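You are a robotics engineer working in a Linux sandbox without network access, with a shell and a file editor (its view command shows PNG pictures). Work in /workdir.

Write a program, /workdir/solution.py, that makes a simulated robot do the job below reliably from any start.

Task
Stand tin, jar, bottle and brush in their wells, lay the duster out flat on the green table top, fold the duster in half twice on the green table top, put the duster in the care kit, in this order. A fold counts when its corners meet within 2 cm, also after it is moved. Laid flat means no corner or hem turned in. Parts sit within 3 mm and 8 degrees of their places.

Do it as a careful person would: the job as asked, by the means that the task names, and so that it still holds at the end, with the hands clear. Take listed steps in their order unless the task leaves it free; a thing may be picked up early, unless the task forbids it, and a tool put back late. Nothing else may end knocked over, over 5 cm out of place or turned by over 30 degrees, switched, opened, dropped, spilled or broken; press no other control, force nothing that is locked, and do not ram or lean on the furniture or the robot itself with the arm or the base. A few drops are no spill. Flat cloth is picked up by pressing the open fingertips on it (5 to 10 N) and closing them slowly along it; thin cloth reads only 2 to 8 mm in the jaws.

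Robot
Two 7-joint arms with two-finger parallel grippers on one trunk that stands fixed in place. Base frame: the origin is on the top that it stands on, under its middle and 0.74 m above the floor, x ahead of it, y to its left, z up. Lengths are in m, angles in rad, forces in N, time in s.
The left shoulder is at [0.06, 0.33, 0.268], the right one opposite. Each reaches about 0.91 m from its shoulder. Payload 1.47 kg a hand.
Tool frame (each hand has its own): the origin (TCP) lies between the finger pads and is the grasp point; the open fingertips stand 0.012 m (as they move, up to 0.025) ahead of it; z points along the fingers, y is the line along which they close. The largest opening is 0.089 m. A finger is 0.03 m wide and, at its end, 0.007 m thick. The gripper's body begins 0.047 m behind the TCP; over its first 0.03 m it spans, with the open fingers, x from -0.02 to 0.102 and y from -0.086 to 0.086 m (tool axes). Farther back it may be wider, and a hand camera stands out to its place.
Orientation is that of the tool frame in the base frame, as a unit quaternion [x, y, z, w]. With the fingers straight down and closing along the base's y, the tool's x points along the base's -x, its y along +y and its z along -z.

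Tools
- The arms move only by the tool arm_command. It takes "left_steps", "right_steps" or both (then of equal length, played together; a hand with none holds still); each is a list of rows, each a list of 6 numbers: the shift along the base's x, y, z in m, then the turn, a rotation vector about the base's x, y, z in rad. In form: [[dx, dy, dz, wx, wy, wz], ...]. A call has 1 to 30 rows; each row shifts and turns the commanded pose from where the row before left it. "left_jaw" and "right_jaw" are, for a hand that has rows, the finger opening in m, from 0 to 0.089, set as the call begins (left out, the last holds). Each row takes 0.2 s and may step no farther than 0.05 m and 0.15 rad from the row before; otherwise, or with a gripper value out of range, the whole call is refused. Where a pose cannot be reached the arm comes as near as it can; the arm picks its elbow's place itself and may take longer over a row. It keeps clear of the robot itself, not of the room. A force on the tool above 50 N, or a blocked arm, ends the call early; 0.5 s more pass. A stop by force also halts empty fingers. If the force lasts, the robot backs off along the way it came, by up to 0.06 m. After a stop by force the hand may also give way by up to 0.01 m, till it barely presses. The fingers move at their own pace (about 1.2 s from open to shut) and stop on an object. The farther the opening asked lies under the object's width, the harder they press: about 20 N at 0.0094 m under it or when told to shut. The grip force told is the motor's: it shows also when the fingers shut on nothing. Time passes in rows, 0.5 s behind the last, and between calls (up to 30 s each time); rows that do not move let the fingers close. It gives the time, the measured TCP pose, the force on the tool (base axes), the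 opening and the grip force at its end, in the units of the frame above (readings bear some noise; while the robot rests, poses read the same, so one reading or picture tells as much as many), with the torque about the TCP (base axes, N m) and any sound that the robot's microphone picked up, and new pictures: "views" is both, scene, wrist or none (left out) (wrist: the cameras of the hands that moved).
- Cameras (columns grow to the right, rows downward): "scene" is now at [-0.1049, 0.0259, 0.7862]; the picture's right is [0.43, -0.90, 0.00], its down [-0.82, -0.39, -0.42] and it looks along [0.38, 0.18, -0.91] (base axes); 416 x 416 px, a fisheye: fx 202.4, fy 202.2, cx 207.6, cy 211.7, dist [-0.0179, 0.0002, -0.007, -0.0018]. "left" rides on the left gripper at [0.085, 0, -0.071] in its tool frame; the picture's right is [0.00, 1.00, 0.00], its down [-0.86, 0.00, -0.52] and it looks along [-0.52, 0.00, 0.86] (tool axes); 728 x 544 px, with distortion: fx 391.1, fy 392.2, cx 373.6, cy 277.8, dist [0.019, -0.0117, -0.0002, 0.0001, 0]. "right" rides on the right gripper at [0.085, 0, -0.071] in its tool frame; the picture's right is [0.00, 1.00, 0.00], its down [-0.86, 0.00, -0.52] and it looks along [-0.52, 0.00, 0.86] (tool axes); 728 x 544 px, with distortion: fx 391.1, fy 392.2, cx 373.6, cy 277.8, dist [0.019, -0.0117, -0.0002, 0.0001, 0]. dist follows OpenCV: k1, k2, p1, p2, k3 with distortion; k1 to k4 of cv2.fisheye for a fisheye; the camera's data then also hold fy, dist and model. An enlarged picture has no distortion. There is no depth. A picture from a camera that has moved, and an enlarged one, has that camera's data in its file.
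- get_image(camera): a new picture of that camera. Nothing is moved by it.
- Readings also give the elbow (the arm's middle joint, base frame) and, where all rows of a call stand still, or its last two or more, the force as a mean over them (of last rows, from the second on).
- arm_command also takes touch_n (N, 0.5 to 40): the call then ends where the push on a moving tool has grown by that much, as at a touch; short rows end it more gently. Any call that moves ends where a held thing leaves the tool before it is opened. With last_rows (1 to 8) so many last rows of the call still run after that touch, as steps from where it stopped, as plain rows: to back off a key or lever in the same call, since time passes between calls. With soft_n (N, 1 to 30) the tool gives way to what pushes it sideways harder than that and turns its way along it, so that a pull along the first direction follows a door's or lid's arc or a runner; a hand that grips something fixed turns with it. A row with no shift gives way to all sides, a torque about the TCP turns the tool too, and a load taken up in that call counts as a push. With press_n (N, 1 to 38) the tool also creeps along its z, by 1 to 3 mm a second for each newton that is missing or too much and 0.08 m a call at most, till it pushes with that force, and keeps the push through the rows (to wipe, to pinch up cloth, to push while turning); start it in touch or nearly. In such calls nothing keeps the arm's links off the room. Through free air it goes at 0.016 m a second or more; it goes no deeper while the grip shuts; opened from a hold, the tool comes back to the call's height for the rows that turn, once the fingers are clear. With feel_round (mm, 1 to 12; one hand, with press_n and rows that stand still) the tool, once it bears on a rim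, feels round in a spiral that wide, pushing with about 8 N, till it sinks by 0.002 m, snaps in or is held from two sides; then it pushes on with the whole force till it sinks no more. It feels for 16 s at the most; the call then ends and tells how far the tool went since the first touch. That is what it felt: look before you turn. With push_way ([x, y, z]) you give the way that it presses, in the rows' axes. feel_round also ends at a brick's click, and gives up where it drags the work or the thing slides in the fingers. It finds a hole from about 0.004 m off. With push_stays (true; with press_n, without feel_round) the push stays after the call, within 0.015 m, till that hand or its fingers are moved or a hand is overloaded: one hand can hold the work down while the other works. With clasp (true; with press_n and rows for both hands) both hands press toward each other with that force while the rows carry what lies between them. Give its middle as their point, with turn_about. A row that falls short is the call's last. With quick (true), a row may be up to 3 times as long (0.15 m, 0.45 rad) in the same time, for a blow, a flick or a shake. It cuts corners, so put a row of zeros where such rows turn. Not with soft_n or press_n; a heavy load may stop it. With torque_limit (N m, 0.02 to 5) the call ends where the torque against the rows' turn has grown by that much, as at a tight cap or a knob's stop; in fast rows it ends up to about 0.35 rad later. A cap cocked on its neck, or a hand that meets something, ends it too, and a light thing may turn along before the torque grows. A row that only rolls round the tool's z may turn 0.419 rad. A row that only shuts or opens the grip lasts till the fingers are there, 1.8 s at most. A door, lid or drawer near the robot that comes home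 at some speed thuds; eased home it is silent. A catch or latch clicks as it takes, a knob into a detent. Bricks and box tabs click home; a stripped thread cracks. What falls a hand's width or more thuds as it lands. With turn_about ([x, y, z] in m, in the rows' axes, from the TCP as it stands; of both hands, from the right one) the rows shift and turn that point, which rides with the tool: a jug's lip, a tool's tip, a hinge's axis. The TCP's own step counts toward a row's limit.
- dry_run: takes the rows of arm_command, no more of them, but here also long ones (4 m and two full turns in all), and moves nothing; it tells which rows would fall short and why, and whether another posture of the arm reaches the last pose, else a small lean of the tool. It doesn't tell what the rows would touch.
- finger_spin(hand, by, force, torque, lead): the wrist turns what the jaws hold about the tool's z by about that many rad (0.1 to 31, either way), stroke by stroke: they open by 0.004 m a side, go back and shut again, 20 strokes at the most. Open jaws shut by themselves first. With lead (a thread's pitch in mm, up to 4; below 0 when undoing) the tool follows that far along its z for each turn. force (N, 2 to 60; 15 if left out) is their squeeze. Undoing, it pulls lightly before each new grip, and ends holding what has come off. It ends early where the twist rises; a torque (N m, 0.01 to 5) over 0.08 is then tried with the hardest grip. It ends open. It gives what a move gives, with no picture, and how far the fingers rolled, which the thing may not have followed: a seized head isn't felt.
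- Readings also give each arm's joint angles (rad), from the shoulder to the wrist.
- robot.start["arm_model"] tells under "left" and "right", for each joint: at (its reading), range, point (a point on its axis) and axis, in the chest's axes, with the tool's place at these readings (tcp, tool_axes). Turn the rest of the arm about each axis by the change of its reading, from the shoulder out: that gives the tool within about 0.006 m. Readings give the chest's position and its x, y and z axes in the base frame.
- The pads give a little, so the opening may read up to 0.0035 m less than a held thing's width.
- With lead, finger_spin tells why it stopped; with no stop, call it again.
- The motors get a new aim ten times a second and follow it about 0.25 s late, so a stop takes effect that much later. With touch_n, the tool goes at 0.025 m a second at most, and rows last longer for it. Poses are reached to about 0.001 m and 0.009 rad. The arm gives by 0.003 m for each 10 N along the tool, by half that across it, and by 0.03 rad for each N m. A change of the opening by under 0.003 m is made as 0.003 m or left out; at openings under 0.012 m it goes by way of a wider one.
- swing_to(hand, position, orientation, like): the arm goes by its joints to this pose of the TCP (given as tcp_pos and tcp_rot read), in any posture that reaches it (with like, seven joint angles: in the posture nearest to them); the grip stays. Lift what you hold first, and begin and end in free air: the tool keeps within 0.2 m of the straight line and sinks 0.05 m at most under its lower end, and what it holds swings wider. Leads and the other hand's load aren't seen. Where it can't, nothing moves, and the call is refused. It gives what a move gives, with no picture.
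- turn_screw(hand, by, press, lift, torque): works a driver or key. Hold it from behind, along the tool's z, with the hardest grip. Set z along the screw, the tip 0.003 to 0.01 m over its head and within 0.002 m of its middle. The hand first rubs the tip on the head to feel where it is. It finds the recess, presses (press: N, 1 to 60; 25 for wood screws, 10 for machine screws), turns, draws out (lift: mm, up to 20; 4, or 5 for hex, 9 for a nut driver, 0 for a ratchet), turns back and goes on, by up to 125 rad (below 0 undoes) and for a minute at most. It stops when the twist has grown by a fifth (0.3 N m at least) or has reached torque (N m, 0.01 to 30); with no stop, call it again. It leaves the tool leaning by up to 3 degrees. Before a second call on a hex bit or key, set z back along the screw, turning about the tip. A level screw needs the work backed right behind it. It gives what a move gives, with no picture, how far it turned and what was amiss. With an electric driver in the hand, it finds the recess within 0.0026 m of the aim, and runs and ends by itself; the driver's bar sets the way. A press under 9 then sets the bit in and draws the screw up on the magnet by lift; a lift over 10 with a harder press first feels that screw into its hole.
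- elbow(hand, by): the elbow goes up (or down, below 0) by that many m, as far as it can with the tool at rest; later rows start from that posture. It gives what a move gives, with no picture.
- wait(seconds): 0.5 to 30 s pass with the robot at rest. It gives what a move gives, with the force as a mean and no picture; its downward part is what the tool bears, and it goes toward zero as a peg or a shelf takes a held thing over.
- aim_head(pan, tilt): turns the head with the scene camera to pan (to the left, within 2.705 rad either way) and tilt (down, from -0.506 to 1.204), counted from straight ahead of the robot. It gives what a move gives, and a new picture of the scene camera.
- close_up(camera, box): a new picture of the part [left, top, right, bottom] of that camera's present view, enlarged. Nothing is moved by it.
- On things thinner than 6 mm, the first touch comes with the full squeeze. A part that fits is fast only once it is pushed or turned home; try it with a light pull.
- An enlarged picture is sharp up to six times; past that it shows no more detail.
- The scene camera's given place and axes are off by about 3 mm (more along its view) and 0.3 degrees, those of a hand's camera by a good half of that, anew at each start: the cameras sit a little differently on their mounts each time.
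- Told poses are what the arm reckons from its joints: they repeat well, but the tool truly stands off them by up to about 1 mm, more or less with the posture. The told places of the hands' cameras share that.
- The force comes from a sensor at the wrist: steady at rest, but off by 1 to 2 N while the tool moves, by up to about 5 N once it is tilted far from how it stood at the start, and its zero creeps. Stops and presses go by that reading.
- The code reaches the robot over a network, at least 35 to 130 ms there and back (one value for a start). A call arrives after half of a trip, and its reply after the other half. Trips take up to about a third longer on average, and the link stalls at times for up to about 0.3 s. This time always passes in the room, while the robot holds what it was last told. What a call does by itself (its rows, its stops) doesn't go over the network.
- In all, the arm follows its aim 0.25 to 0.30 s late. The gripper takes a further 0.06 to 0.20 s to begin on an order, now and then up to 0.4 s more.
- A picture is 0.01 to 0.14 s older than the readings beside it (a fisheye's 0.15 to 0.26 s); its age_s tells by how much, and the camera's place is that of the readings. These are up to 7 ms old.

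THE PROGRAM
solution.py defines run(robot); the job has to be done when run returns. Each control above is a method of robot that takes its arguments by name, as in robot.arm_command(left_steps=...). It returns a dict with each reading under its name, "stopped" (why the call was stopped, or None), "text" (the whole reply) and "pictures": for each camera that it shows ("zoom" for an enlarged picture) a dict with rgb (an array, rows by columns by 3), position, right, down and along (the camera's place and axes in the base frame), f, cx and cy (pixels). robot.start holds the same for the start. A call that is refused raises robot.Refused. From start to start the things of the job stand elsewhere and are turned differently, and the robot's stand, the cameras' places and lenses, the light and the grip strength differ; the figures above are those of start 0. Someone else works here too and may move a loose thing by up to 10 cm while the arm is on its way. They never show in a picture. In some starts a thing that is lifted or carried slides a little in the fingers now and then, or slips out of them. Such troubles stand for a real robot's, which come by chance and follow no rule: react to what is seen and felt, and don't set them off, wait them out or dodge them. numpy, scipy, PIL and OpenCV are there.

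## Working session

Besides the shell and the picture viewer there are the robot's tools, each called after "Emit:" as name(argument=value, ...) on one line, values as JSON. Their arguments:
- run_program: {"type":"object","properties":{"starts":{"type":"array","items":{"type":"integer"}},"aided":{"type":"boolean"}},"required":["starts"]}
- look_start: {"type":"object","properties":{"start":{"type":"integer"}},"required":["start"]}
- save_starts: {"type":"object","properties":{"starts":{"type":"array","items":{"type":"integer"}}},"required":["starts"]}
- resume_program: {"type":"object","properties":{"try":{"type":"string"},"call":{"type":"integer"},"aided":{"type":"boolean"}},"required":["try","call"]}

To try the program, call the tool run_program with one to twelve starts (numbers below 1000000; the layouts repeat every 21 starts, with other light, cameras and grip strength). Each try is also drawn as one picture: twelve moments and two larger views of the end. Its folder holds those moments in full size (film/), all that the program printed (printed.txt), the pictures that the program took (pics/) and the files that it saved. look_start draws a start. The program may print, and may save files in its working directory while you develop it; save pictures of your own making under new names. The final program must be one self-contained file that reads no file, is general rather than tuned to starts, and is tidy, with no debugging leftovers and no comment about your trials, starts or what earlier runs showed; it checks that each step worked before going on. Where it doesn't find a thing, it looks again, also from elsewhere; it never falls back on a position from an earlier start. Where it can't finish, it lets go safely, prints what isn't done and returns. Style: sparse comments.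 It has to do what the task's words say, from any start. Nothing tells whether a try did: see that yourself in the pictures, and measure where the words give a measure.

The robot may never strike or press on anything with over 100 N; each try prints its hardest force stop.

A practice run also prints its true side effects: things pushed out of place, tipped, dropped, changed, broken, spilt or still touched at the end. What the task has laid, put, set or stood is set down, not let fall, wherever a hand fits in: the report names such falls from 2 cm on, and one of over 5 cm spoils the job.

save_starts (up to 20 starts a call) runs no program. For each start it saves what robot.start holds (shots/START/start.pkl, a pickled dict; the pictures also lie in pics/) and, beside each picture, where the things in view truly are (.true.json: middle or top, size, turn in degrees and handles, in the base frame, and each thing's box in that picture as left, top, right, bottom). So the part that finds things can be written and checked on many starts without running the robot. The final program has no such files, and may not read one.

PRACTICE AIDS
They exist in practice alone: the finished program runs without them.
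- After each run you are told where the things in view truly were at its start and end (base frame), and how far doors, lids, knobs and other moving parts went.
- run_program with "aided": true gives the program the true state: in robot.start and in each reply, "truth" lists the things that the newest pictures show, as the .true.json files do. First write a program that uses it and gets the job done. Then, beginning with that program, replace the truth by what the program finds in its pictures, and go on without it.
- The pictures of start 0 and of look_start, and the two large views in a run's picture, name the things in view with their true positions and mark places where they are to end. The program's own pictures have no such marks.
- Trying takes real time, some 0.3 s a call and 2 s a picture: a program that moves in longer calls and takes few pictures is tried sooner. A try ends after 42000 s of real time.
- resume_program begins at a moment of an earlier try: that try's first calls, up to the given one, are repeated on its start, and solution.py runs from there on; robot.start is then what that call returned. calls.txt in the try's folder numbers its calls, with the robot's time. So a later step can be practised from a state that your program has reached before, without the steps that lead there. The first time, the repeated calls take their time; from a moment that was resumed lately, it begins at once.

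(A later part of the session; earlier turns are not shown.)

View /workdir/runs/003_start0/film.png

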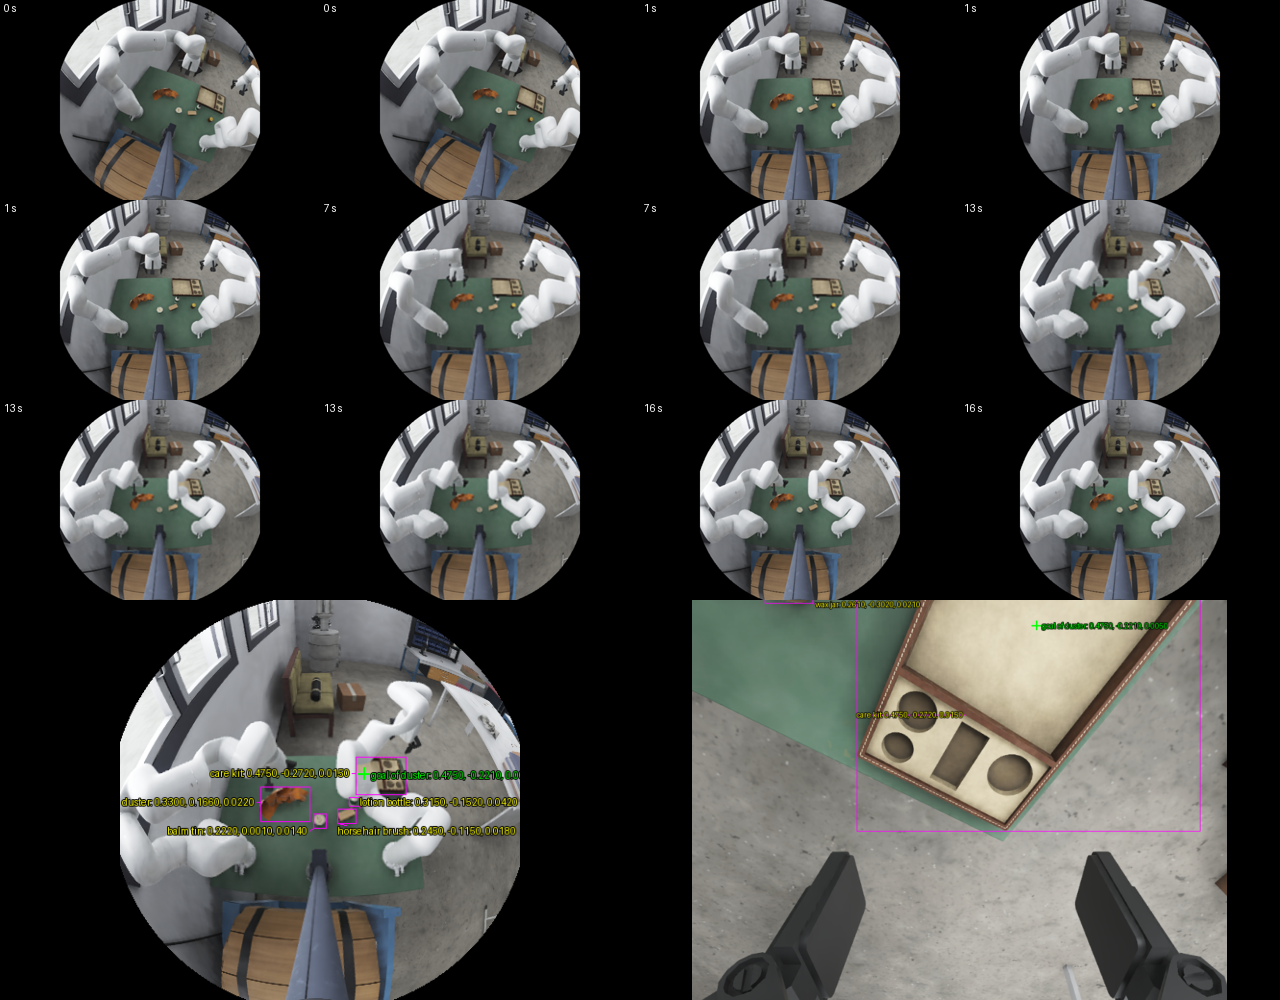

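```bash
cd /workdir; cat > dev/geo.py <<'EOF'
import numpy as np, cv2, pickle, json
def rays(pic, uv):
    uv=np.asarray(uv,float).reshape(-1,1,2)
    K=np.array([[pic['f'],0,pic['cx']],[0,pic.get('fy',pic['f']),pic['cy']],[0,0,1]])
    if pic.get('model')=='fisheye': n=cv2.fisheye.undistortPoints(uv,K,np.array(pic['dist']))
    else: n=cv2.undistortPoints(uv,K,np.array(pic.get('dist',np.zeros(5)),float))
    n=n.reshape(-1,2)
    return n[:,:1]*pic['right']+n[:,1:]*pic['down']+pic['along']
def on_plane(pic,uv,z):
    d=rays(pic,uv); p=np.asarray(pic['position'])
    return p+d*((z-p[2])/d[:,2])[:,None]
def project(pic,P):
    P=np.asarray(P,float).reshape(-1,3)-pic['position']
    c=P@np.array([pic['right'],pic['down'],pic['along']]).T
    x,y=c[:,0]/c[:,2],c[:,1]/c[:,2]
    k=pic.get('dist')
    if pic.get('model')=='fisheye':
        r=np.hypot(c[:,0],c[:,1])+1e-12; t=np.arctan2(r,c[:,2])
        td=t*(1+k[0]*t**2+k[1]*t**4+k[2]*t**6+k[3]*t**8)
        x,y=c[:,0]*td/r,c[:,1]*td/r
    elif k is not None:
        r2=x*x+y*y; s=1+k[0]*r2+k[1]*r2**2+k[4]*r2**3
        x,y=x*s+2*k[2]*x*y+k[3]*(r2+2*x*x), y*s+k[2]*(r2+2*y*y)+2*k[3]*x*y
    return np.c_[pic['f']*x+pic['cx'],pic.get('fy',pic['f'])*y+pic['cy']]
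def topview(pic,z,box,res):
    x0,x1,y0,y1=box
    xs=np.arange(x1,x0,-res); ys=np.arange(y1,y0,-res)
    X,Y=np.meshgrid(xs,ys,indexing='ij')
    uv=project(pic,np.c_[X.ravel(),Y.ravel(),np.full(X.size,z)]).astype(np.float32).reshape(X.shape+(2,))
    return cv2.remap(pic['rgb'],uv[...,0],uv[...,1],cv2.INTER_LINEAR)
EOF
python3 - <<'EOF'
import sys; sys.path.insert(0,'dev')
from geo import *
d=pickle.load(open('shots/0/start.pkl','rb'))
print(on_plane(d['pictures']['left'],[[497,330],[472,476],[503,330]],-0.74))
print(on_plane(d['pictures']['right'],[[652,268],[602,388]],-0.74))
for s in range(21):
    d=pickle.load(open(f'shots/{s}/start.pkl','rb'))
    print(s,d['left_joint angles'],d['left_elbow'],d['right_joint angles'],d['right_elbow'])
log=pickle.load(open('runs/003_start0/log.pkl','rb'))
for r in log[1:6]: print(r['left_elbow'], r['text'][-400:])
EOF
```

```text
[[ 1.19808388  0.49051684 -0.74      ]
 [ 2.07912     0.51329905 -0.74      ]
 [ 1.19802533  0.51218417 -0.74      ]]
[[ 1.02111755  0.4967675  -0.74      ]
 [ 1.55726772  0.49972912 -0.74      ]]
0 [0.567, -0.148, 0.138, 1.967, 0.021, 1.323, -2.443] [0.0632, 0.3201, 0.566] [-1.04, -0.25, 0.82, 2.063, 0.188, 1.255, 2.845] [0.074, -0.2781, 0.5609]
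1 [0.773, -0.29, -0.126, 2.119, -0.037, 1.311, -2.48] [0.0399, 0.3581, 0.564] [1.314, -0.71, -0.782, 2.244, -0.48, 1.459, -2.412] [0.0549, -0.4971, 0.514]
2 [0.485, 0.145, 0.216, 1.717, -0.033, 1.283, -2.433] [0.1371, 0.2771, 0.5509] [1.26, -0.806, -0.726, 2.258, -0.506, 1.553, -2.426] [0.037, -0.5159, 0.499]
3 [0.623, -0.187, 0.063, 1.984, 0.012, 1.34, -2.461] [0.056, 0.3292, 0.566] [-1.215, -0.353, 0.89, 2.169, 0.29, 1.211, 2.681] [0.074, -0.2501, 0.554]
4 [0.873, -0.319, -0.22, 2.091, -0.07, 1.363, -2.463] [0.0411, 0.3701, 0.5618] [-1.401, -0.288, 0.377, 2.11, 0.108, 1.302, 2.072] [0.073, -0.291, 0.5631]
5 [0.846, -0.164, -0.342, 2.044, -0.058, 1.251, -2.616] [0.0741, 0.3408, 0.5649] [1.426, -0.48, -0.906, 2.248, -0.396, 1.23, -2.424] [0.0849, -0.441, 0.543]
6 [0.696, -0.213, -0.019, 1.991, -0.005, 1.361, -2.463] [0.053, 0.337, 0.566] [-1.0, -0.267, -0.056, 2.03, -0.016, 1.379, 2.089] [0.0431, -0.3091, 0.5637]
7 [0.487, 0.073, 0.161, 1.74, -0.012, 1.33, -2.492] [0.1213, 0.2879, 0.5561] [-1.005, -0.475, 0.761, 2.18, 0.332, 1.333, 2.756] [0.037, -0.2259, 0.5461]
8 [0.709, -0.131, -0.206, 2.066, -0.028, 1.201, -2.627] [0.0772, 0.33, 0.565] [1.035, -0.503, -0.391, 2.164, -0.185, 1.45, -2.429] [0.027, -0.4253, 0.5482]
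9 [0.262, 0.323, 0.419, 1.604, -0.136, 1.243, -2.436] [0.1882, 0.2732, 0.5309] [-1.023, -0.607, 0.667, 2.157, 0.363, 1.491, 2.662] [0.0181, -0.1989, 0.5321]
10 [0.571, -0.192, 0.105, 1.934, 0.021, 1.4, -2.471] [0.053, 0.328, 0.566] [-1.026, -0.271, 0.74, 2.0, 0.187, 1.347, 2.796] [0.069, -0.277, 0.5609]
11 [0.696, -0.204, -0.017, 1.927, -0.005, 1.417, -2.459] [0.0549, 0.3358, 0.5661] [1.297, -0.665, -1.133, 2.183, -0.616, 1.33, -2.714] [0.0621, -0.5001, 0.5116]
12 [0.641, -0.246, 0.01, 2.108, 0.003, 1.279, -2.491] [0.0429, 0.3423, 0.5651] [1.292, -0.77, -0.705, 2.142, -0.469, 1.628, -2.428] [0.0439, -0.5079, 0.5061]
13 [0.478, -0.082, 0.049, 1.988, 0.003, 1.234, -2.616] [0.0841, 0.315, 0.564] [1.211, -0.609, -0.993, 2.185, -0.513, 1.351, -2.707] [0.051, -0.4799, 0.525]
14 [0.499, -0.01, 0.073, 1.96, 0.0, 1.19, -2.569] [0.101, 0.3029, 0.562] [1.306, -0.744, -0.714, 2.122, -0.461, 1.62, -2.426] [0.0491, -0.502, 0.511]
15 [1.068, -0.417, -0.405, 2.162, -0.161, 1.368, -2.412] [0.0419, 0.4049, 0.5561] [1.325, -0.7, -0.74, 2.131, -0.45, 1.566, -2.426] [0.0561, -0.4931, 0.5171]
16 [0.466, -0.084, 0.054, 2.025, 0.005, 1.201, -2.623] [0.0831, 0.315, 0.5639] [1.306, -0.742, -0.714, 2.122, -0.461, 1.618, -2.428] [0.0492, -0.5021, 0.511]
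17 [0.843, -0.274, -0.176, 2.016, -0.049, 1.395, -2.457] [0.0471, 0.3578, 0.564] [1.307, -0.74, -0.723, 2.136, -0.459, 1.602, -2.428] [0.0488, -0.5019, 0.5111]
18 [0.705, -0.171, -0.22, 2.063, -0.038, 1.246, -2.639] [0.0682, 0.3381, 0.5649] [1.297, -0.733, -0.785, 2.29, -0.497, 1.438, -2.412] [0.0501, -0.502, 0.5112]
19 [0.82, -0.239, -0.141, 2.011, -0.031, 1.367, -2.452] [0.0521, 0.3489, 0.565] [1.354, -0.632, -0.784, 2.145, -0.431, 1.482, -2.421] [0.066, -0.4769, 0.5269]
20 [0.485, 0.103, 0.183, 1.663, -0.019, 1.377, -2.468] [0.1279, 0.283, 0.554] [1.234, -0.984, -0.667, 2.269, -0.548, 1.714, -2.405] [0.018, -0.5489, 0.4649]
[-0.0482, 0.3752, 0.5421] the tool's z of: [2.094, -5.76]
the left forearm leant on something, up to 32 N
chest position: [0.0002, 0.0, 0.2679]
chest axes: [[1.0, 0.0, 0.0], [0.0, 1.0, 0.0], [0.0, 0.0, 1.0]]
head pan, tilt: [0.002, 1.1]
hardest press of base, trunk or arm so far: 32 N
stops so far: 1
stopped in row 5 (left hand): the arm was blocked (forearm on something outside); the commanded pose is now the measured one
[-0.0201, 0.3719, 0.552] g: 0.0889
right_finger_force: 0.1
right_joint angles: [-1.04, -0.25, 0.82, 2.063, 0.188, 1.255, 2.845]
right_elbow: [0.074, -0.2781, 0.5609]
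left joints allow a turn about the tool's z of: [0.524, -6.283]
chest position: [0.0002, 0.0, 0.2679]
chest axes: [[1.0, 0.0, 0.0], [0.0, 1.0, 0.0], [0.0, 0.0, 1.0]]
head pan, tilt: [0.002, 1.1]
hardest press of base, trunk or arm so far: 32 N
stops so far: 1
[0.1058, 0.313, 0.562] 889
right_finger_force: 0.1
right_joint angles: [-1.04, -0.25, 0.82, 2.063, 0.188, 1.255, 2.845]
right_elbow: [0.074, -0.2781, 0.5609]
left joints allow a turn about the tool's z of: [0.175, -5.76]
chest position: [0.0002, 0.0, 0.2679]
chest axes: [[1.0, -0.0001, 0.0], [0.0001, 1.0, 0.0], [0.0, 0.0, 1.0]]
head pan, tilt: [0.002, 1.1]
hardest press of base, trunk or arm so far: 32 N
stops so far: 1
[-0.0649, 0.367, 0.536] he tool's z of: [1.396, -6.283]
the left forearm leant on something, up to 31 N
chest position: [0.0002, 0.0, 0.2679]
chest axes: [[1.0, 0.0, 0.0], [0.0, 1.0, 0.0], [0.0, 0.0, 1.0]]
head pan, tilt: [0.002, 1.1]
hardest press of base, trunk or arm so far: 32 N
stops so far: 2
stopped in row 8 (left hand): the arm was blocked (forearm on something outside); the commanded pose is now the measured one
[-0.0639, 0.3671, 0.536] hand out of reach, approached as far as the arm can: row 9 (row 9: joint 7 at its end (1 is at the shoulder); short by 0.008 m and 0.122 rad)
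right joints allow a turn about the tool's z of: [0.0, -6.283]
chest position: [0.0002, 0.0, 0.2679]
chest axes: [[1.0, 0.0, 0.0], [0.0, 1.0, 0.0], [0.0, 0.0, 1.0]]
head pan, tilt: [0.002, 1.1]
hardest press of base, trunk or arm so far: 32 N
stops so far: 2
```

View /workdir/runs/003_start0/film/10_16s.png

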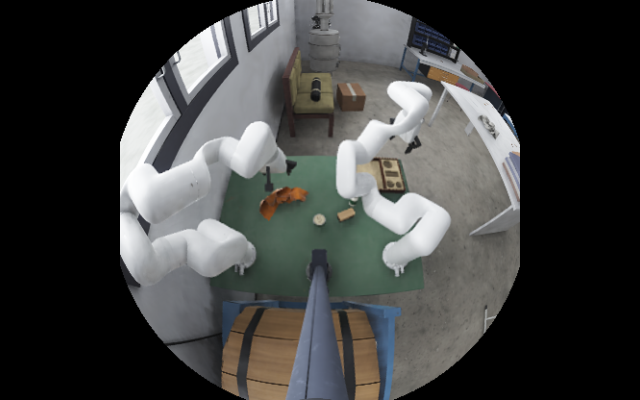

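View /workdir/runs/003_start0/pics/004_left.png

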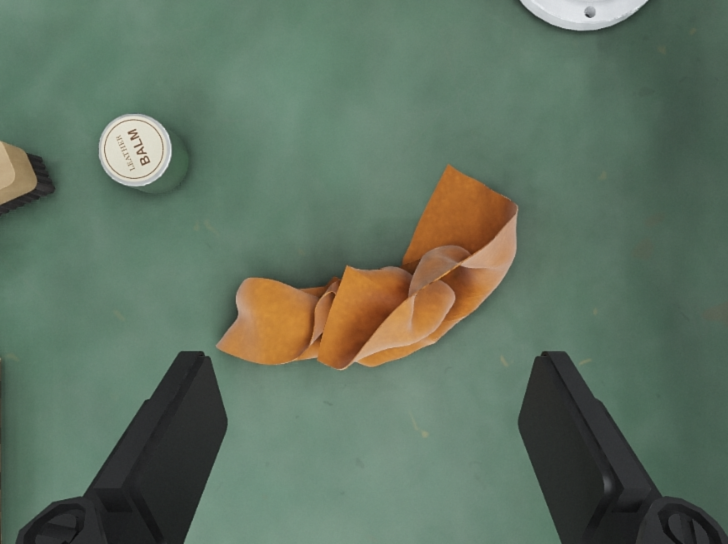

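```bash
cd /workdir; cat > dev/kin.py <<'EOF'
import numpy as np
from scipy.spatial.transform import Rotation as Rot
def rod(a,t):
    K=np.array([[0,-a[2],a[1]],[a[2],0,-a[0]],[-a[1],a[0],0]])
    return np.eye(3)+np.sin(t)*K+(1-np.cos(t))*K@K
class Kin:
    def __init__(s,m,chest):
        s.q0=np.array(m['at']); s.rng=np.array(m['range']); s.P=np.array(m['point'])+chest
        s.A=np.array(m['axis']); s.A/=np.linalg.norm(s.A,axis=1)[:,None]
        s.tcp=np.array(m['tcp'])+chest; s.R=Rot.from_matrix(np.array(m['tool_axes']).T).as_matrix()
    def fk(s,q):
        R=np.eye(3); t=np.zeros(3); P=[];A=[]
        for i in range(7):
            P.append(R@s.P[i]+t); A.append(R@s.A[i])
            M=rod(s.A[i],q[i]-s.q0[i]); t=t+R@(s.P[i]-M@s.P[i]); R=R@M
        return R@s.tcp+t,R@s.R,np.array(P),np.array(A)
    def step(s,q,p,R,W=None,n=4):
        for _ in range(n):
            p0,R0,P,A=s.fk(q)
            J=np.vstack([np.cross(A,p0-P).T,A.T])
            e=np.r_[p-p0,Rot.from_matrix(R@R0.T).as_rotvec()]
            Wi=np.eye(7) if W is None else np.diag(W)
            q=q+Wi@J.T@np.linalg.solve(J@Wi@J.T+1e-6*np.eye(6),e)
        return q
EOF
python3 - <<'EOF'
import sys,pickle; sys.path.insert(0,'dev')
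from kin import *
from scipy.spatial.transform import Slerp
np.set_printoptions(precision=3,suppress=True)
d=pickle.load(open('shots/0/start.pkl','rb'))
log=pickle.load(open('runs/003_start0/log.pkl','rb'))
k=Kin(d['arm_model']['left'],np.array(d['chest position']))
for a,b in zip(log[0:4],log[1:5]):
    q=np.array(a['left_joint angles'])
    p0,p1=np.array(a['left_tcp_pos']),np.array(b['left_tcp_pos'])
    S=Slerp([0,1],Rot.from_quat([a['left_tcp_rot'],b['left_tcp_rot']]))
    for t in np.linspace(0,1,20): q=k.step(q,p0+(p1-p0)*t,S(t).as_matrix())
    p,R,P,A=k.fk(np.array(b['left_joint angles']))
    print(q,b['left_joint angles'],p-p1,P[3],A[3],P[3]+0.135*A[3])
EOF
```

```text
[ 0.59  -0.569  0.123  2.342  0.063  1.366 -2.466] [0.482, -0.578, 0.204, 2.34, 0.11, 1.37, -2.513] [ 0.001 -0.     0.001] [-0.048  0.375  0.541] [0.604 0.789 0.111] [0.033 0.481 0.556]
[ 0.477 -0.486  0.017  2.295  0.257  1.812 -2.647] [0.489, -0.485, 0.007, 2.293, 0.255, 1.81, -2.644] [ 0.001 -0.     0.   ] [-0.02   0.372  0.552] [0.475 0.88  0.003] [0.045 0.491 0.552]
[ 0.437 -0.015 -0.071  2.137  0.189  1.532 -2.832] [0.44, -0.014, -0.075, 2.136, 0.188, 1.532, -2.833] [0. 0. 0.] [0.106 0.313 0.562] [ 0.357  0.934 -0.001] [0.154 0.439 0.561]
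[ 0.448 -0.616  0.135  2.737 -0.08   0.812 -2.534] [0.37, -0.623, 0.211, 2.737, -0.014, 0.81, -2.585] [ 0.  0. -0.] [-0.064  0.367  0.536] [0.512 0.85  0.122] [0.005 0.481 0.552]
```

```bash
cd /workdir; cat > dev/lib.py <<'EOF'
import time, pickle, json
import numpy as np, cv2
from scipy.spatial.transform import Rotation as Rot
from geo import *
from kin import Kin, rod
np.set_printoptions(precision=4,suppress=True,linewidth=160)
Z=np.array([0,0,1.0])
def wrap(a): return (a+np.pi)%(2*np.pi)-np.pi
def down(yaw,pitch=0.0):
    return (Rot.from_euler('z',yaw)*Rot.from_euler('y',-pitch)*Rot.from_euler('x',np.pi)).as_matrix()
def swivel(P):
    u=P[5]-P[1]; u/=np.linalg.norm(u)
    side=np.cross(Z,u); side/=np.linalg.norm(side); up=np.cross(u,side)
    e=P[3]-P[1]
    return np.arctan2(e@side,e@up)
def ik(k,q,p,R,sw,iters=60):
    q=np.array(q,float)
    for _ in range(iters):
        p0,R0,P,A=k.fk(q)
        J=np.vstack([np.cross(A,p0-P).T,0.3*A.T,np.zeros(7)])
        s0=swivel(P)
        for i in range(4):
            Q=P.copy(); Q[i+1:]+=1e-4*np.cross(A[i],P[i+1:]-P[i]); J[6,i]=0.1*wrap(swivel(Q)-s0)/1e-4
        e=np.r_[p-p0,0.3*Rot.from_matrix(R@R0.T).as_rotvec(),0.1*wrap(sw-s0)]
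        if np.linalg.norm(e)<1e-4: break
        dq=J.T@np.linalg.solve(J@J.T+1e-5*np.eye(7),e)
        q+=dq*min(1,0.4/np.abs(dq).max())
    return wrap(q),np.linalg.norm(e)
class Bot:
    def __init__(s,robot,start=0):
        s.robot=robot; s.r=dict(robot.start); s.log=[]; s.t0=time.time()
        st=robot.start if 'arm_model' in robot.start else pickle.load(open(f'/workdir/shots/{start}/start.pkl','rb'))
        s.k={h:Kin(st['arm_model'][h],np.array([0,0,0.268])) for h in('left','right')}
    def call(s,name,**kw):
        r=getattr(s.robot,name)(**kw); s.r.update(r); s.log.append((name,kw,r))
        extra=[l for l in r['text'].split('\n') if not l.startswith(('clock','left_','right_','chest','head','hardest','stops so','left joints','right joints'))]
        if extra and name not in('get_image','close_up'): print('   >',' | '.join(extra)[:300])
        return r
    def pose(s,h): return np.array(s.r[h+'_tcp_pos']),Rot.from_quat(s.r[h+'_tcp_rot']).as_matrix()
    def q(s,h): return np.array(s.r[h+'_joint angles'])
    def cloth(s):
        for t in s.r.get('truth',[]):
            if t['name']=='duster': return t
    def show(s,h,tag=''):
        P=s.k[h].fk(s.q(h))
        print(tag,h,'t',s.r['clock'],round(time.time()-s.t0),'p',s.r[h+'_tcp_pos'],'F',s.r[h+'_contact_force'],'open',s.r[h+'_opening'],s.r[h+'_finger_force'],'q',s.r[h+'_joint angles'],'sw %.2f'%swivel(P[2]))
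    def posture(s,h,p,R,sw=None):
        k=s.k[h]
        if sw is None: sw=-0.5 if h=='left' else 0.0
        az=np.arctan2(p[1]-k.P[1][1],p[0]-k.P[1][0]); sg=-1 if h=='left' else 1
        best=None
        for q7 in(0,2,-2):
            q,e=ik(k,[sg*az+ (0.6 if sw<0 else -0.6)*sg*(sw!=0),-0.4,(-0.6 if sw<0 else 0.6)*sg*(sw!=0),1.8,0,1.3,q7],np.array(p),R,sw)
            if e<1e-3 and np.all(q>k.rng[:,0]+0.03) and np.all(q<k.rng[:,1]-0.03): return q
        raise RuntimeError(f'no posture {h} {p} {q} {e}')
    def swing(s,h,p,R,sw=None):
        q=s.posture(h,p,R,sw)
        r=s.call('swing_to',hand=h,position=[float(v) for v in p],orientation=Rot.from_matrix(R).as_quat().tolist(),like=q.tolist())
        s.show(h,'swing'); print('   wanted',q)
        return r
    def rows(s,h,way,speed=0.04,turn=0.13):
        p0,R0=s.pose(h); rows=[]
        for p,R in way:
            p=np.array(p,float); R=R0 if R is None else R
            d=p-p0; w=Rot.from_matrix(R@R0.T).as_rotvec()
            n=int(max(1,np.ceil(np.linalg.norm(d)/speed),np.ceil(np.linalg.norm(w)/turn)))
            rows+=[(np.r_[d,w]/n).tolist()]*n; p0,R0=p,R
        return rows
    def play(s,rows,jaws={},**kw):
        n=max(len(v) for v in rows.values())
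        for i in range(0,n,30):
            a={h+'_steps':(v+[[0]*6]*(n-len(v)))[i:i+30] for h,v in rows.items()}
            if i==0: a.update({h+'_jaw':v for h,v in jaws.items()})
            r=s.call('arm_command',**a,**kw)
            if r['stopped']: break
        return r
    def move(s,h,p,R=None,jaw=None,speed=0.04,**kw):
        r=s.play({h:s.rows(h,[(p,R)],speed)},{} if jaw is None else {h:jaw},**kw); s.show(h,'move'); return r
    def path(s,h,way,jaw=None,speed=0.04,**kw):
        r=s.play({h:s.rows(h,way,speed)},{} if jaw is None else {h:jaw},**kw); s.show(h,'path'); return r
    def jaw(s,h,w,n=1,**kw):
        r=s.play({h:[[0]*6]*n},{h:w},**kw); s.show(h,'jaw'); return r
    def snap(s,cam,name=None,box=None):
        r=s.call('get_image',camera=cam) if box is None else s.call('close_up',camera=cam,box=box)
        pic=list(r['pictures'].values())[0]
        c=s.cloth()
        if name:
            cv2.imwrite(name+'.png',pic['rgb'][...,::-1]); pickle.dump((pic,r.get('truth')),open(name+'.pkl','wb'))
            if c: print('snap',name,'corners',c['own_corners'],'open',c['lies_open'],'top',c['top_z'],{k:v for k,v in c.items() if k not in('own_corners','lies_open','top_z','name','corners','centre','box')})
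        return pic
    def zoom(s,name,p,half):
        sc=s.scene
        u=project(sc,[p])[0]; w=half*sc['f']/np.linalg.norm(np.array(p)-sc['position'])
        return s.snap('scene',name,[int(u[0]-w),int(u[1]-w),int(u[0]+w),int(u[1]+w)])
EOF
cat > solution.py <<'EOF'
import sys; sys.path.insert(0,'/workdir/dev')
from lib import *
def run(robot):
    b=Bot(robot)
    b.scene=b.call('aim_head',pan=0.2,tilt=1.0)['pictures']['scene']
    c=np.array(b.cloth()['own_corners'])
    A=c[0].copy()
    yaw=np.radians(-80)
    u=np.array([-0.5,0.85,0])
    g=A+u*0.02
    b.swing('left',[g[0],g[1],0.2],down(np.radians(20)))
    b.snap('left','a0')
    b.move('left',[g[0],g[1],0.05],jaw=0.035)
    b.snap('left','a1')
    b.move('left',[g[0],g[1],0.015],touch_n=3,speed=0.005)
    b.jaw('left',0.035,n=3,press_n=7)
    b.snap('left','a2')
    b.jaw('left',0.0,n=6,press_n=7)
    b.snap('left','a3')
    b.move('left',[g[0],g[1],0.1])
    b.snap('left','a4')
    b.move('left',[0.36,0.1,0.48])
    b.snap('left','a5')
    b.zoom('a6',[0.36,0.1,0.25],0.3)
    b.swing('right',[0.36,-0.2,0.28],down(np.radians(90),1.57+0.54) if False else down(np.radians(-90),-1.03))
    b.snap('right','a7')
EOF
cat > dev/mont.py <<'EOF'
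import sys,cv2,numpy as np,glob
out=sys.argv[1]; cols=int(sys.argv[2]); w=int(sys.argv[3]); fs=sys.argv[4:]
h=int(w*544/728); ims=[]
for f in fs:
    im=cv2.imread(f); s=min(w/im.shape[1],h/im.shape[0]); im=cv2.resize(im,None,fx=s,fy=s,interpolation=cv2.INTER_AREA if s<1 else cv2.INTER_CUBIC)
    c=np.zeros((h,w,3),np.uint8); c[:im.shape[0],:im.shape[1]]=im[:h,:w]
    cv2.putText(c,'/'.join(f.split('/')[-2:])[-28:-4],(3,14),0,0.45,(255,255,0),1); ims.append(c)
while len(ims)%cols: ims.append(np.zeros_like(ims[0]))
cv2.imwrite(out,np.vstack([np.hstack(ims[i:i+cols]) for i in range(0,len(ims),cols)]))
EOF
python3 - <<'EOF'
import sys; sys.path.insert(0,'/workdir/dev')
from lib import *
class R: start=pickle.load(open('/workdir/shots/0/start.pkl','rb'))
b=Bot(R)
print(down(0,0.5))
for h,p,Rm in [('left',[0.35,0.07,0.2],down(0.35)),('right',[0.36,-0.2,0.28],down(np.radians(-90),-1.03)),('right',[0.36,-0.2,0.28],down(np.radians(90),1.03))]:
    try:
        q=b.posture(h,p,Rm); _,_,P,A=b.k[h].fk(q); print(q,P[3],P[3]+0.135*A[3],Rm[:,2])
    except Exception as e: print(e)
EOF
```

```text
[[ 0.8776 -0.      0.4794]
 [-0.     -1.     -0.    ]
 [ 0.4794  0.     -0.8776]]
[-0.4283 -0.5039  1.0503  2.3485  0.4863  1.1115  0.6827] [-0.0289  0.2393  0.5373] [0.0365 0.343  0.5938] [ 0. -0. -1.]
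[-0.2486 -0.4842  0.      2.5929  0.986   1.4882  0.9887] [-0.0272 -0.3079  0.5518] [ 0.006  -0.177   0.5518] [-0.      0.8573 -0.5148]
[-0.2488 -0.4836  0.      2.5927  0.986   1.4881 -2.1533] [-0.027  -0.3079  0.5518] [ 0.0062 -0.177   0.5518] [ 0.      0.8573 -0.5148]
```

Emit:
run_program(starts=[0], aided=true)

```text
start 0: the program ran to its end; ended at 20 s after 17 calls; force stops 0; side effects: none; picture: runs/004_start0/film.png
truly, at the start (base frame, m): care kit middle [0.475, -0.272, 0.015], turned 90.0 degrees; horsehair brush middle [0.245, -0.115, 0.018], turned 24.0 degrees; balm tin middle [0.222, 0.001, 0.014], turned -157.0 degrees; wax jar middle [0.261, -0.302, 0.021], turned -78.0 degrees; lotion bottle middle [0.315, -0.152, 0.042], turned -2.0 degrees; duster middle [0.33, 0.166, 0.022], its own corners [[0.363, 0.05, 0.003], [0.333, 0.152, 0.001], [0.224, 0.227, 0.001], [0.368, 0.131, 0.039]], 19% lying open; green table top top [0.25, 0.012, 0.0], turned 0.0 degrees; care kit top [0.475, -0.221, 0.005], turned 90.0 degrees
truly, at the end (base frame, m): care kit middle [0.475, -0.272, 0.015], turned 90.0 degrees; horsehair brush middle [0.245, -0.115, 0.018], turned 24.0 degrees; balm tin middle [0.222, 0.001, 0.014], turned -157.0 degrees; wax jar middle [0.261, -0.302, 0.021], turned -78.0 degrees; lotion bottle middle [0.315, -0.152, 0.042], turned -2.0 degrees; duster middle [0.333, 0.159, 0.018], its own corners [[0.353, 0.026, 0.009], [0.339, 0.145, 0.001], [0.225, 0.225, 0.001], [0.374, 0.128, 0.035]], 21% lying open; green table top top [0.25, 0.012, 0.0], turned 0.0 degrees; care kit top [0.475, -0.221, 0.005], turned 90.0 degrees
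swing left t 5.5 4 p [0.3525, 0.0667, 0.1997] F [0.0, 0.0, 0.2] open 0.0889 0.1 q [-0.412, -0.464, 1.044, 2.339, 0.456, 1.094, 0.712] sw -0.46
   wanted [-0.4545 -0.498   1.0753  2.3346  0.488   1.1112  0.6825]
snap a0 corners [[0.363, 0.05, 0.003], [0.333, 0.152, 0.001], [0.224, 0.227, 0.001], [0.368, 0.131, 0.039]] open 0.19 top 0.087 {}
move left t 7.0 7 p [0.3531, 0.0672, 0.0505] F [0.1, 0.1, 0.0] open 0.0348 0.2 q [-1.159, -0.29, 1.936, 2.499, 0.489, 0.595, 0.723] sw -0.27
snap a1 corners [[0.358, 0.037, 0.005], [0.333, 0.152, 0.001], [0.224, 0.227, 0.001], [0.371, 0.134, 0.037]] open 0.19 top 0.086 {}
   > stopped in row 7 (left hand): the force on the tool changed by as much as was asked; the commanded pose now lies on the row's line, as far along as the tool got
move left t 9.0 13 p [0.3534, 0.0675, 0.0273] F [0.2, 0.1, 1.2] open 0.0348 0.0 q [-1.285, -0.363, 2.086, 2.496, 0.62, 0.55, 0.63] sw -0.31
jaw left t 10.2 15 p [0.354, 0.0667, 0.0267] F [-0.1, 0.0, 6.5] open 0.0352 0.8 q [-1.29, -0.368, 2.091, 2.492, 0.625, 0.552, 0.628] sw -0.32
snap a2 corners [[0.343, 0.039, 0.003], [0.333, 0.153, 0.001], [0.224, 0.227, 0.001], [0.37, 0.134, 0.036]] open 0.19 top 0.087 {}
jaw left t 13.3 26 p [0.3543, 0.067, 0.0263] F [-0.2, 0.0, 6.2] open 0.0 16.2 q [-1.293, -0.363, 2.094, 2.498, 0.637, 0.538, 0.618] sw -0.31
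snap a3 corners [[0.349, 0.028, 0.012], [0.339, 0.145, 0.001], [0.225, 0.225, 0.001], [0.375, 0.127, 0.034]] open 0.2 top 0.086 {}
move left t 14.3 31 p [0.3514, 0.0671, 0.0968] F [-0.3, 0.1, -0.3] open 0.0 16.5 q [-0.672, -0.213, 1.415, 2.496, 0.332, 0.703, 0.834] sw -0.22
snap a4 corners [[0.353, 0.026, 0.009], [0.339, 0.145, 0.001], [0.225, 0.225, 0.001], [0.373, 0.128, 0.035]] open 0.21 top 0.087 {}
move left t 17.0 35 p [0.3605, 0.1008, 0.4806] F [0.1, 0.0, 0.0] open 0.0 16.3 q [-0.445, -0.354, 0.794, 1.517, 0.264, 1.864, 0.745] sw -0.46
snap a5 corners [[0.353, 0.026, 0.009], [0.339, 0.145, 0.001], [0.225, 0.225, 0.001], [0.374, 0.128, 0.035]] open 0.21 top 0.086 {}
snap a6 corners [[0.353, 0.026, 0.009], [0.339, 0.145, 0.001], [0.225, 0.225, 0.001], [0.374, 0.128, 0.035]] open 0.21 top 0.086 {}
swing right t 20.0 38 p [0.3597, -0.2002, 0.2798] F [0.3, -1.0, 0.3] open 0.0889 0.2 q [-0.241, -0.487, -0.007, 2.595, 0.986, 1.484, 0.991] sw -0.00
   wanted [-0.2486 -0.4842  0.      2.5929  0.986   1.4882  0.9887]
snap a7 corners [[0.353, 0.026, 0.009], [0.339, 0.145, 0.001], [0.225, 0.225, 0.001], [0.374, 0.128, 0.035]] open 0.21 top 0.086 {}
```

```bash
cd /workdir; python3 dev/mont.py viz/m.png 4 480 runs/004_start0/a?.png
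```

```text
(no output)
```

View /workdir/viz/m.png

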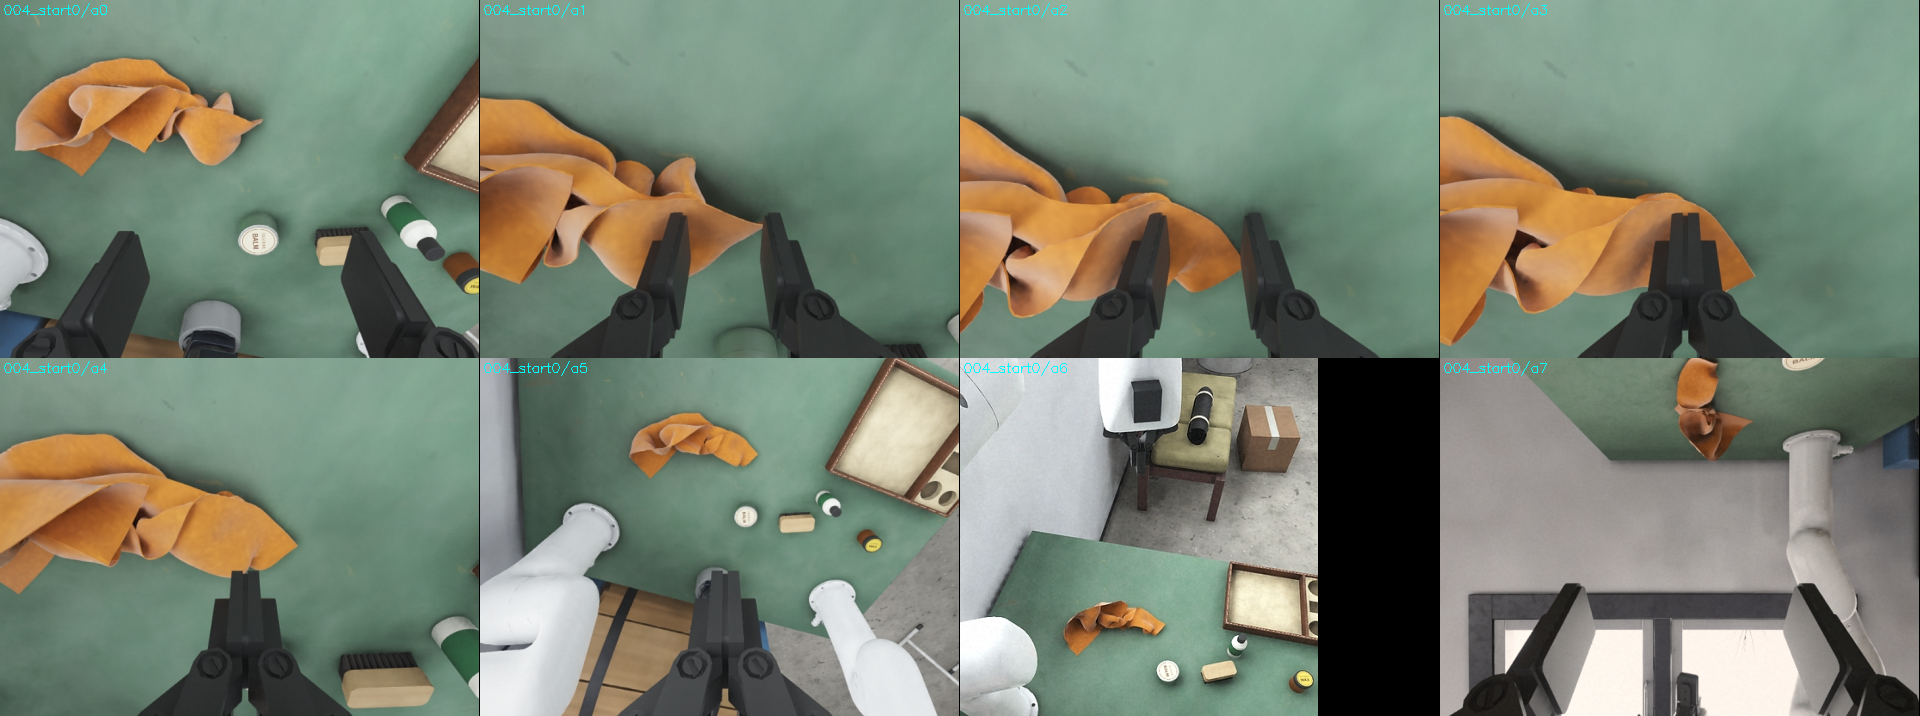

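```bash
cd /workdir; cat >> dev/lib.py <<'EOF'
def pinch(b,h,g,yaw=None,w=0.04,press=7,name=None,R=None,shut=0.0,n=6):
    if R is None and yaw is not None: R=down(yaw)
    b.move(h,[g[0],g[1],0.045],R,jaw=w)
    b.move(h,[g[0],g[1],0.012],touch_n=2.5,speed=0.005)
    b.jaw(h,w,n=3,press_n=press)
    if name: b.snap(h,name+'_0')
    b.jaw(h,shut,n=n,press_n=press)
    if name: b.snap(h,name+'_1')
    return b.r[h+'_opening']
EOF
cat > solution.py <<'EOF'
import sys; sys.path.insert(0,'/workdir/dev')
from lib import *
def run(robot):
    b=Bot(robot)
    b.scene=b.call('aim_head',pan=0.2,tilt=1.0)['pictures']['scene']
    c=np.array(b.cloth()['own_corners'])
    A=c[2].copy()
    u=np.array([1,0.1,0])
    g=A+u*0.03
    b.swing('left',[g[0],g[1],0.2],down(np.radians(-84)),sw=-0.7)
    b.snap('left','a0')
    pinch(b,'left',g,w=0.04,name='a1')
    b.move('left',[g[0],g[1],0.1])
    b.snap('left','a4')
    b.move('left',[0.36,0.1,0.48])
    b.snap('left','a5')
    b.zoom('a6',[0.36,0.1,0.25],0.3)
    b.swing('right',[0.36,-0.2,0.33],down(np.radians(90),1.57))
    b.snap('right','a7')
    b.swing('right',[0.36,-0.2,0.33],down(np.radians(-90),-1.03))
    b.snap('right','a8')
EOF
```

```text
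(no output)
```

Emit:
run_program(starts=[0], aided=true)

```text
start 0: the program ran to its end; ended at 30 s after 18 calls; force stops 0; side effects: care cloth is still touched; picture: runs/005_start0/film.png
truly, at the start (base frame, m): care kit middle [0.475, -0.272, 0.015], turned 90.0 degrees; horsehair brush middle [0.245, -0.115, 0.018], turned 24.0 degrees; balm tin middle [0.222, 0.001, 0.014], turned -157.0 degrees; wax jar middle [0.261, -0.302, 0.021], turned -78.0 degrees; lotion bottle middle [0.315, -0.152, 0.042], turned -2.0 degrees; duster middle [0.33, 0.166, 0.022], its own corners [[0.363, 0.05, 0.003], [0.333, 0.152, 0.001], [0.224, 0.227, 0.001], [0.368, 0.131, 0.039]], 19% lying open; green table top top [0.25, 0.012, 0.0], turned 0.0 degrees; care kit top [0.475, -0.221, 0.005], turned 90.0 degrees
truly, at the end (base frame, m): care kit middle [0.475, -0.272, 0.015], turned 90.0 degrees; horsehair brush middle [0.245, -0.115, 0.018], turned 24.0 degrees; balm tin middle [0.222, 0.001, 0.014], turned -157.0 degrees; wax jar middle [0.261, -0.302, 0.021], turned -78.0 degrees; lotion bottle middle [0.315, -0.152, 0.042], turned -2.0 degrees; duster middle [0.362, 0.089, 0.254], its own corners [[0.396, 0.057, 0.065], [0.391, 0.053, 0.208], [0.356, 0.074, 0.449], [0.315, 0.057, 0.18]], 10% lying open; green table top top [0.25, 0.012, 0.0], turned 0.0 degrees; care kit top [0.475, -0.221, 0.005], turned 90.0 degrees
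]
snap a0 corners [[0.363, 0.05, 0.003], [0.333, 0.152, 0.001], [0.224, 0.227, 0.001], [0.368, 0.131, 0.039]] open 0.19 top 0.087 {}
move left t 5.0 5 p [0.2535, 0.23, 0.0456] F [-0.1, -0.1, 0.1] open 0.0396 0.2 q [0.094, -0.56, 0.579, 3.101, 0.545, 0.593, -1.33] sw -0.30
   > stopped in row 6 (left hand): the force on the tool changed by as much as was asked; the commanded pose now lies on the row's line, as far along as the tool got
move left t 6.8 10 p [0.2545, 0.2292, 0.0253] F [0.1, 0.1, 0.9] open 0.0396 0.1 q [0.105, -0.403, 0.567, 3.105, 0.522, 0.435, -1.311] sw -0.21
jaw left t 8.0 12 p [0.2549, 0.229, 0.0251] F [-0.2, -0.1, 5.4] open 0.0396 0.4 q [0.106, -0.4, 0.567, 3.107, 0.524, 0.431, -1.312] sw -0.21
snap a1_0 corners [[0.363, 0.05, 0.003], [0.333, 0.152, 0.001], [0.225, 0.227, 0.0], [0.37, 0.135, 0.038]] open 0.19 top 0.077 {}
jaw left t 14.6 35 p [0.2557, 0.2294, 0.026] F [0.3, -0.2, 3.9] open 0.002 5.1 q [0.113, -0.407, 0.559, 3.11, 0.527, 0.428, -1.321] sw -0.21
snap a1_1 corners [[0.361, 0.051, 0.005], [0.333, 0.153, 0.001], [0.245, 0.229, 0.0], [0.373, 0.144, 0.031]] open 0.19 top 0.075 {}
move left t 15.9 42 p [0.253, 0.2306, 0.0976] F [0.4, -0.2, -0.2] open 0.002 4.9 q [0.124, -0.815, 0.459, 3.051, 0.426, 0.899, -1.293] sw -0.37
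snap a4 corners [[0.363, 0.055, 0.005], [0.327, 0.152, 0.001], [0.245, 0.213, 0.075], [0.378, 0.165, 0.003]] open 0.23 top 0.079 {}
move left t 18.9 51 p [0.3597, 0.0994, 0.48] F [0.2, 0.1, -0.2] open 0.002 4.9 q [-0.033, -0.251, 0.541, 1.518, 0.133, 1.841, -0.942] sw -0.23
snap a5 corners [[0.415, 0.037, 0.069], [0.377, 0.048, 0.207], [0.355, 0.074, 0.448], [0.306, 0.06, 0.181]] open 0.11 top 0.458 {}
snap a6 corners [[0.406, 0.04, 0.067], [0.375, 0.047, 0.207], [0.355, 0.074, 0.448], [0.304, 0.064, 0.181]] open 0.11 top 0.458 {}
swing right t 25.6 68 p [0.3596, -0.2005, 0.3299] F [1.2, -0.8, 1.7] open 0.0889 0.1 q [-0.469, -0.274, 0.026, 2.599, 1.255, 1.892, -2.382] sw 0.01
   wanted [-0.4406 -0.2726  0.      2.6017  1.2567  1.8851 -2.3794]
snap a7 corners [[0.396, 0.057, 0.065], [0.391, 0.053, 0.208], [0.356, 0.074, 0.449], [0.315, 0.057, 0.18]] open 0.1 top 0.458 {}
swing right t 30.3 82 p [0.3602, -0.1997, 0.3299] F [0.5, -1.0, 0.3] open 0.0889 0.0 q [-0.262, -0.536, -0.005, 2.503, 0.972, 1.581, 1.094] sw -0.00
   wanted [-0.2679 -0.5386  0.      2.5031  0.9734  1.583   1.0989]
snap a8 corners [[0.396, 0.057, 0.065], [0.391, 0.053, 0.208], [0.356, 0.074, 0.449], [0.315, 0.057, 0.18]] open 0.1 top 0.458 {}
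```

```bash
cd /workdir; python3 dev/mont.py viz/m.png 4 480 runs/005_start0/a*.png
```

```text
(no output)
```

View /workdir/viz/m.png

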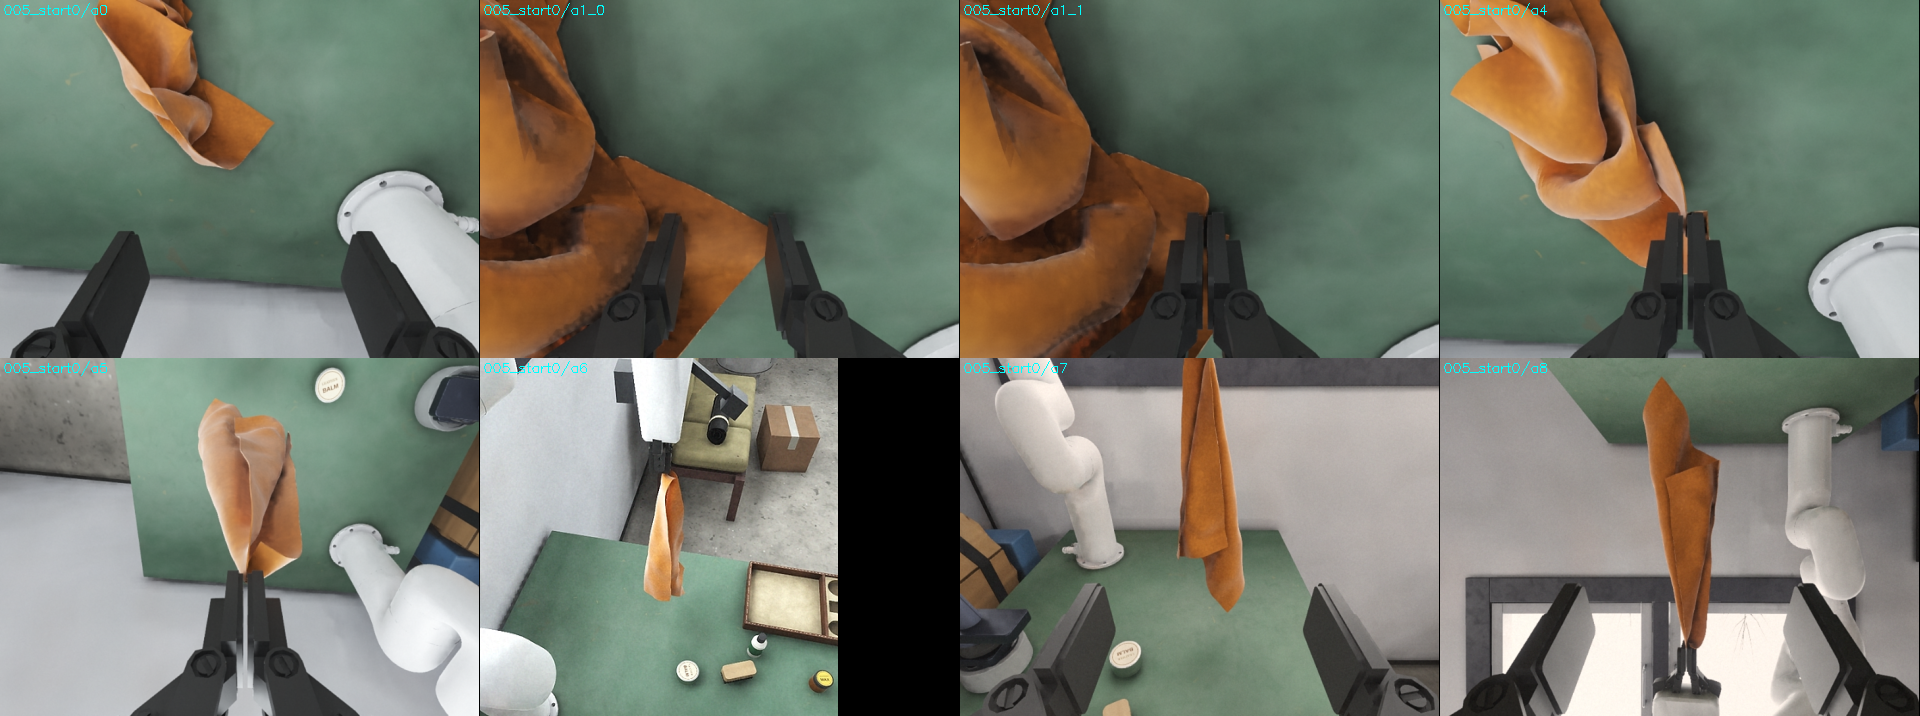

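```bash
cd /workdir; cat > dev/body.py <<'EOF'
import numpy as np
def unit(v): return v/np.linalg.norm(v)
def capsules(p,R,P,A,opening=0.089):
    S,E,W=P[1],P[3],P[5]
    up=unit(P[2]-S); fore=A[4]*np.sign(A[4]@(W-E)); z=R[:,2]
    foot=np.array([S[0],S[1],0.0])
    c=[(foot,S,0.047),
       (S,S-0.085*A[1],0.047),(S-0.085*A[1],S-0.085*A[1]+0.07*up,0.045),(S-0.085*A[1]+0.07*up,S+0.16*up,0.045),
       (S+0.16*up,S+0.22*up,0.045),(S+0.22*up,E,0.045),
       (E,E+0.085*A[3],0.045),(E+0.085*A[3],W-0.25*fore+0.06*A[3],0.043),(W-0.25*fore+0.06*A[3],W-0.2*fore,0.043),
       (W-0.2*fore,W-0.09*fore,0.042),(W-0.09*fore,W-0.05*A[5],0.03),
       (W,P[6]-0.097*z,0.04),(P[6]-0.11*z,P[6]+0.06*z,0.04)]
    return c
EOF
python3 - <<'EOF'
import sys; sys.path.insert(0,'/workdir/dev')
from lib import *
from body import *
outs=[]
def draw(pic,qs,k,scale):
    im=cv2.resize(pic['rgb'][...,::-1],None,fx=scale,fy=scale,interpolation=cv2.INTER_CUBIC)
    for h in qs:
        m=np.zeros(im.shape[:2],np.uint8)
        for a,b,r in capsules(*k[h].fk(np.array(qs[h]))):
            for t in np.linspace(0,1,25):
                c=a+(b-a)*t; d=c-pic['position']
                if d@pic['along']<0.05: continue
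                u=unit(np.cross(d,[0.1,0.2,1])); v=unit(np.cross(d,u))
                ring=c+r*(np.cos(np.linspace(0,6.28,24))[:,None]*u+np.sin(np.linspace(0,6.28,24))[:,None]*v)
                cv2.fillPoly(m,[((project(pic,ring)+0.5)*scale).astype(np.int32)],255)
        cv2.drawContours(im,cv2.findContours(m,cv2.RETR_LIST,cv2.CHAIN_APPROX_NONE)[0],-1,(0,0,255),1)
    return im
for s in (2,3,13,9):
    d=pickle.load(open(f'shots/{s}/start.pkl','rb'))
    k={h:Kin(d['arm_model'][h],np.array([0,0,0.268])) for h in('left','right')}
    outs.append(draw(d['pictures']['scene'],{h:d[h+'_joint angles'] for h in k},k,2)[:700])
cv2.imwrite('viz/m.png',np.vstack([np.hstack(outs[:2]),np.hstack(outs[2:])]))
EOF
```

```text
(no output)
```

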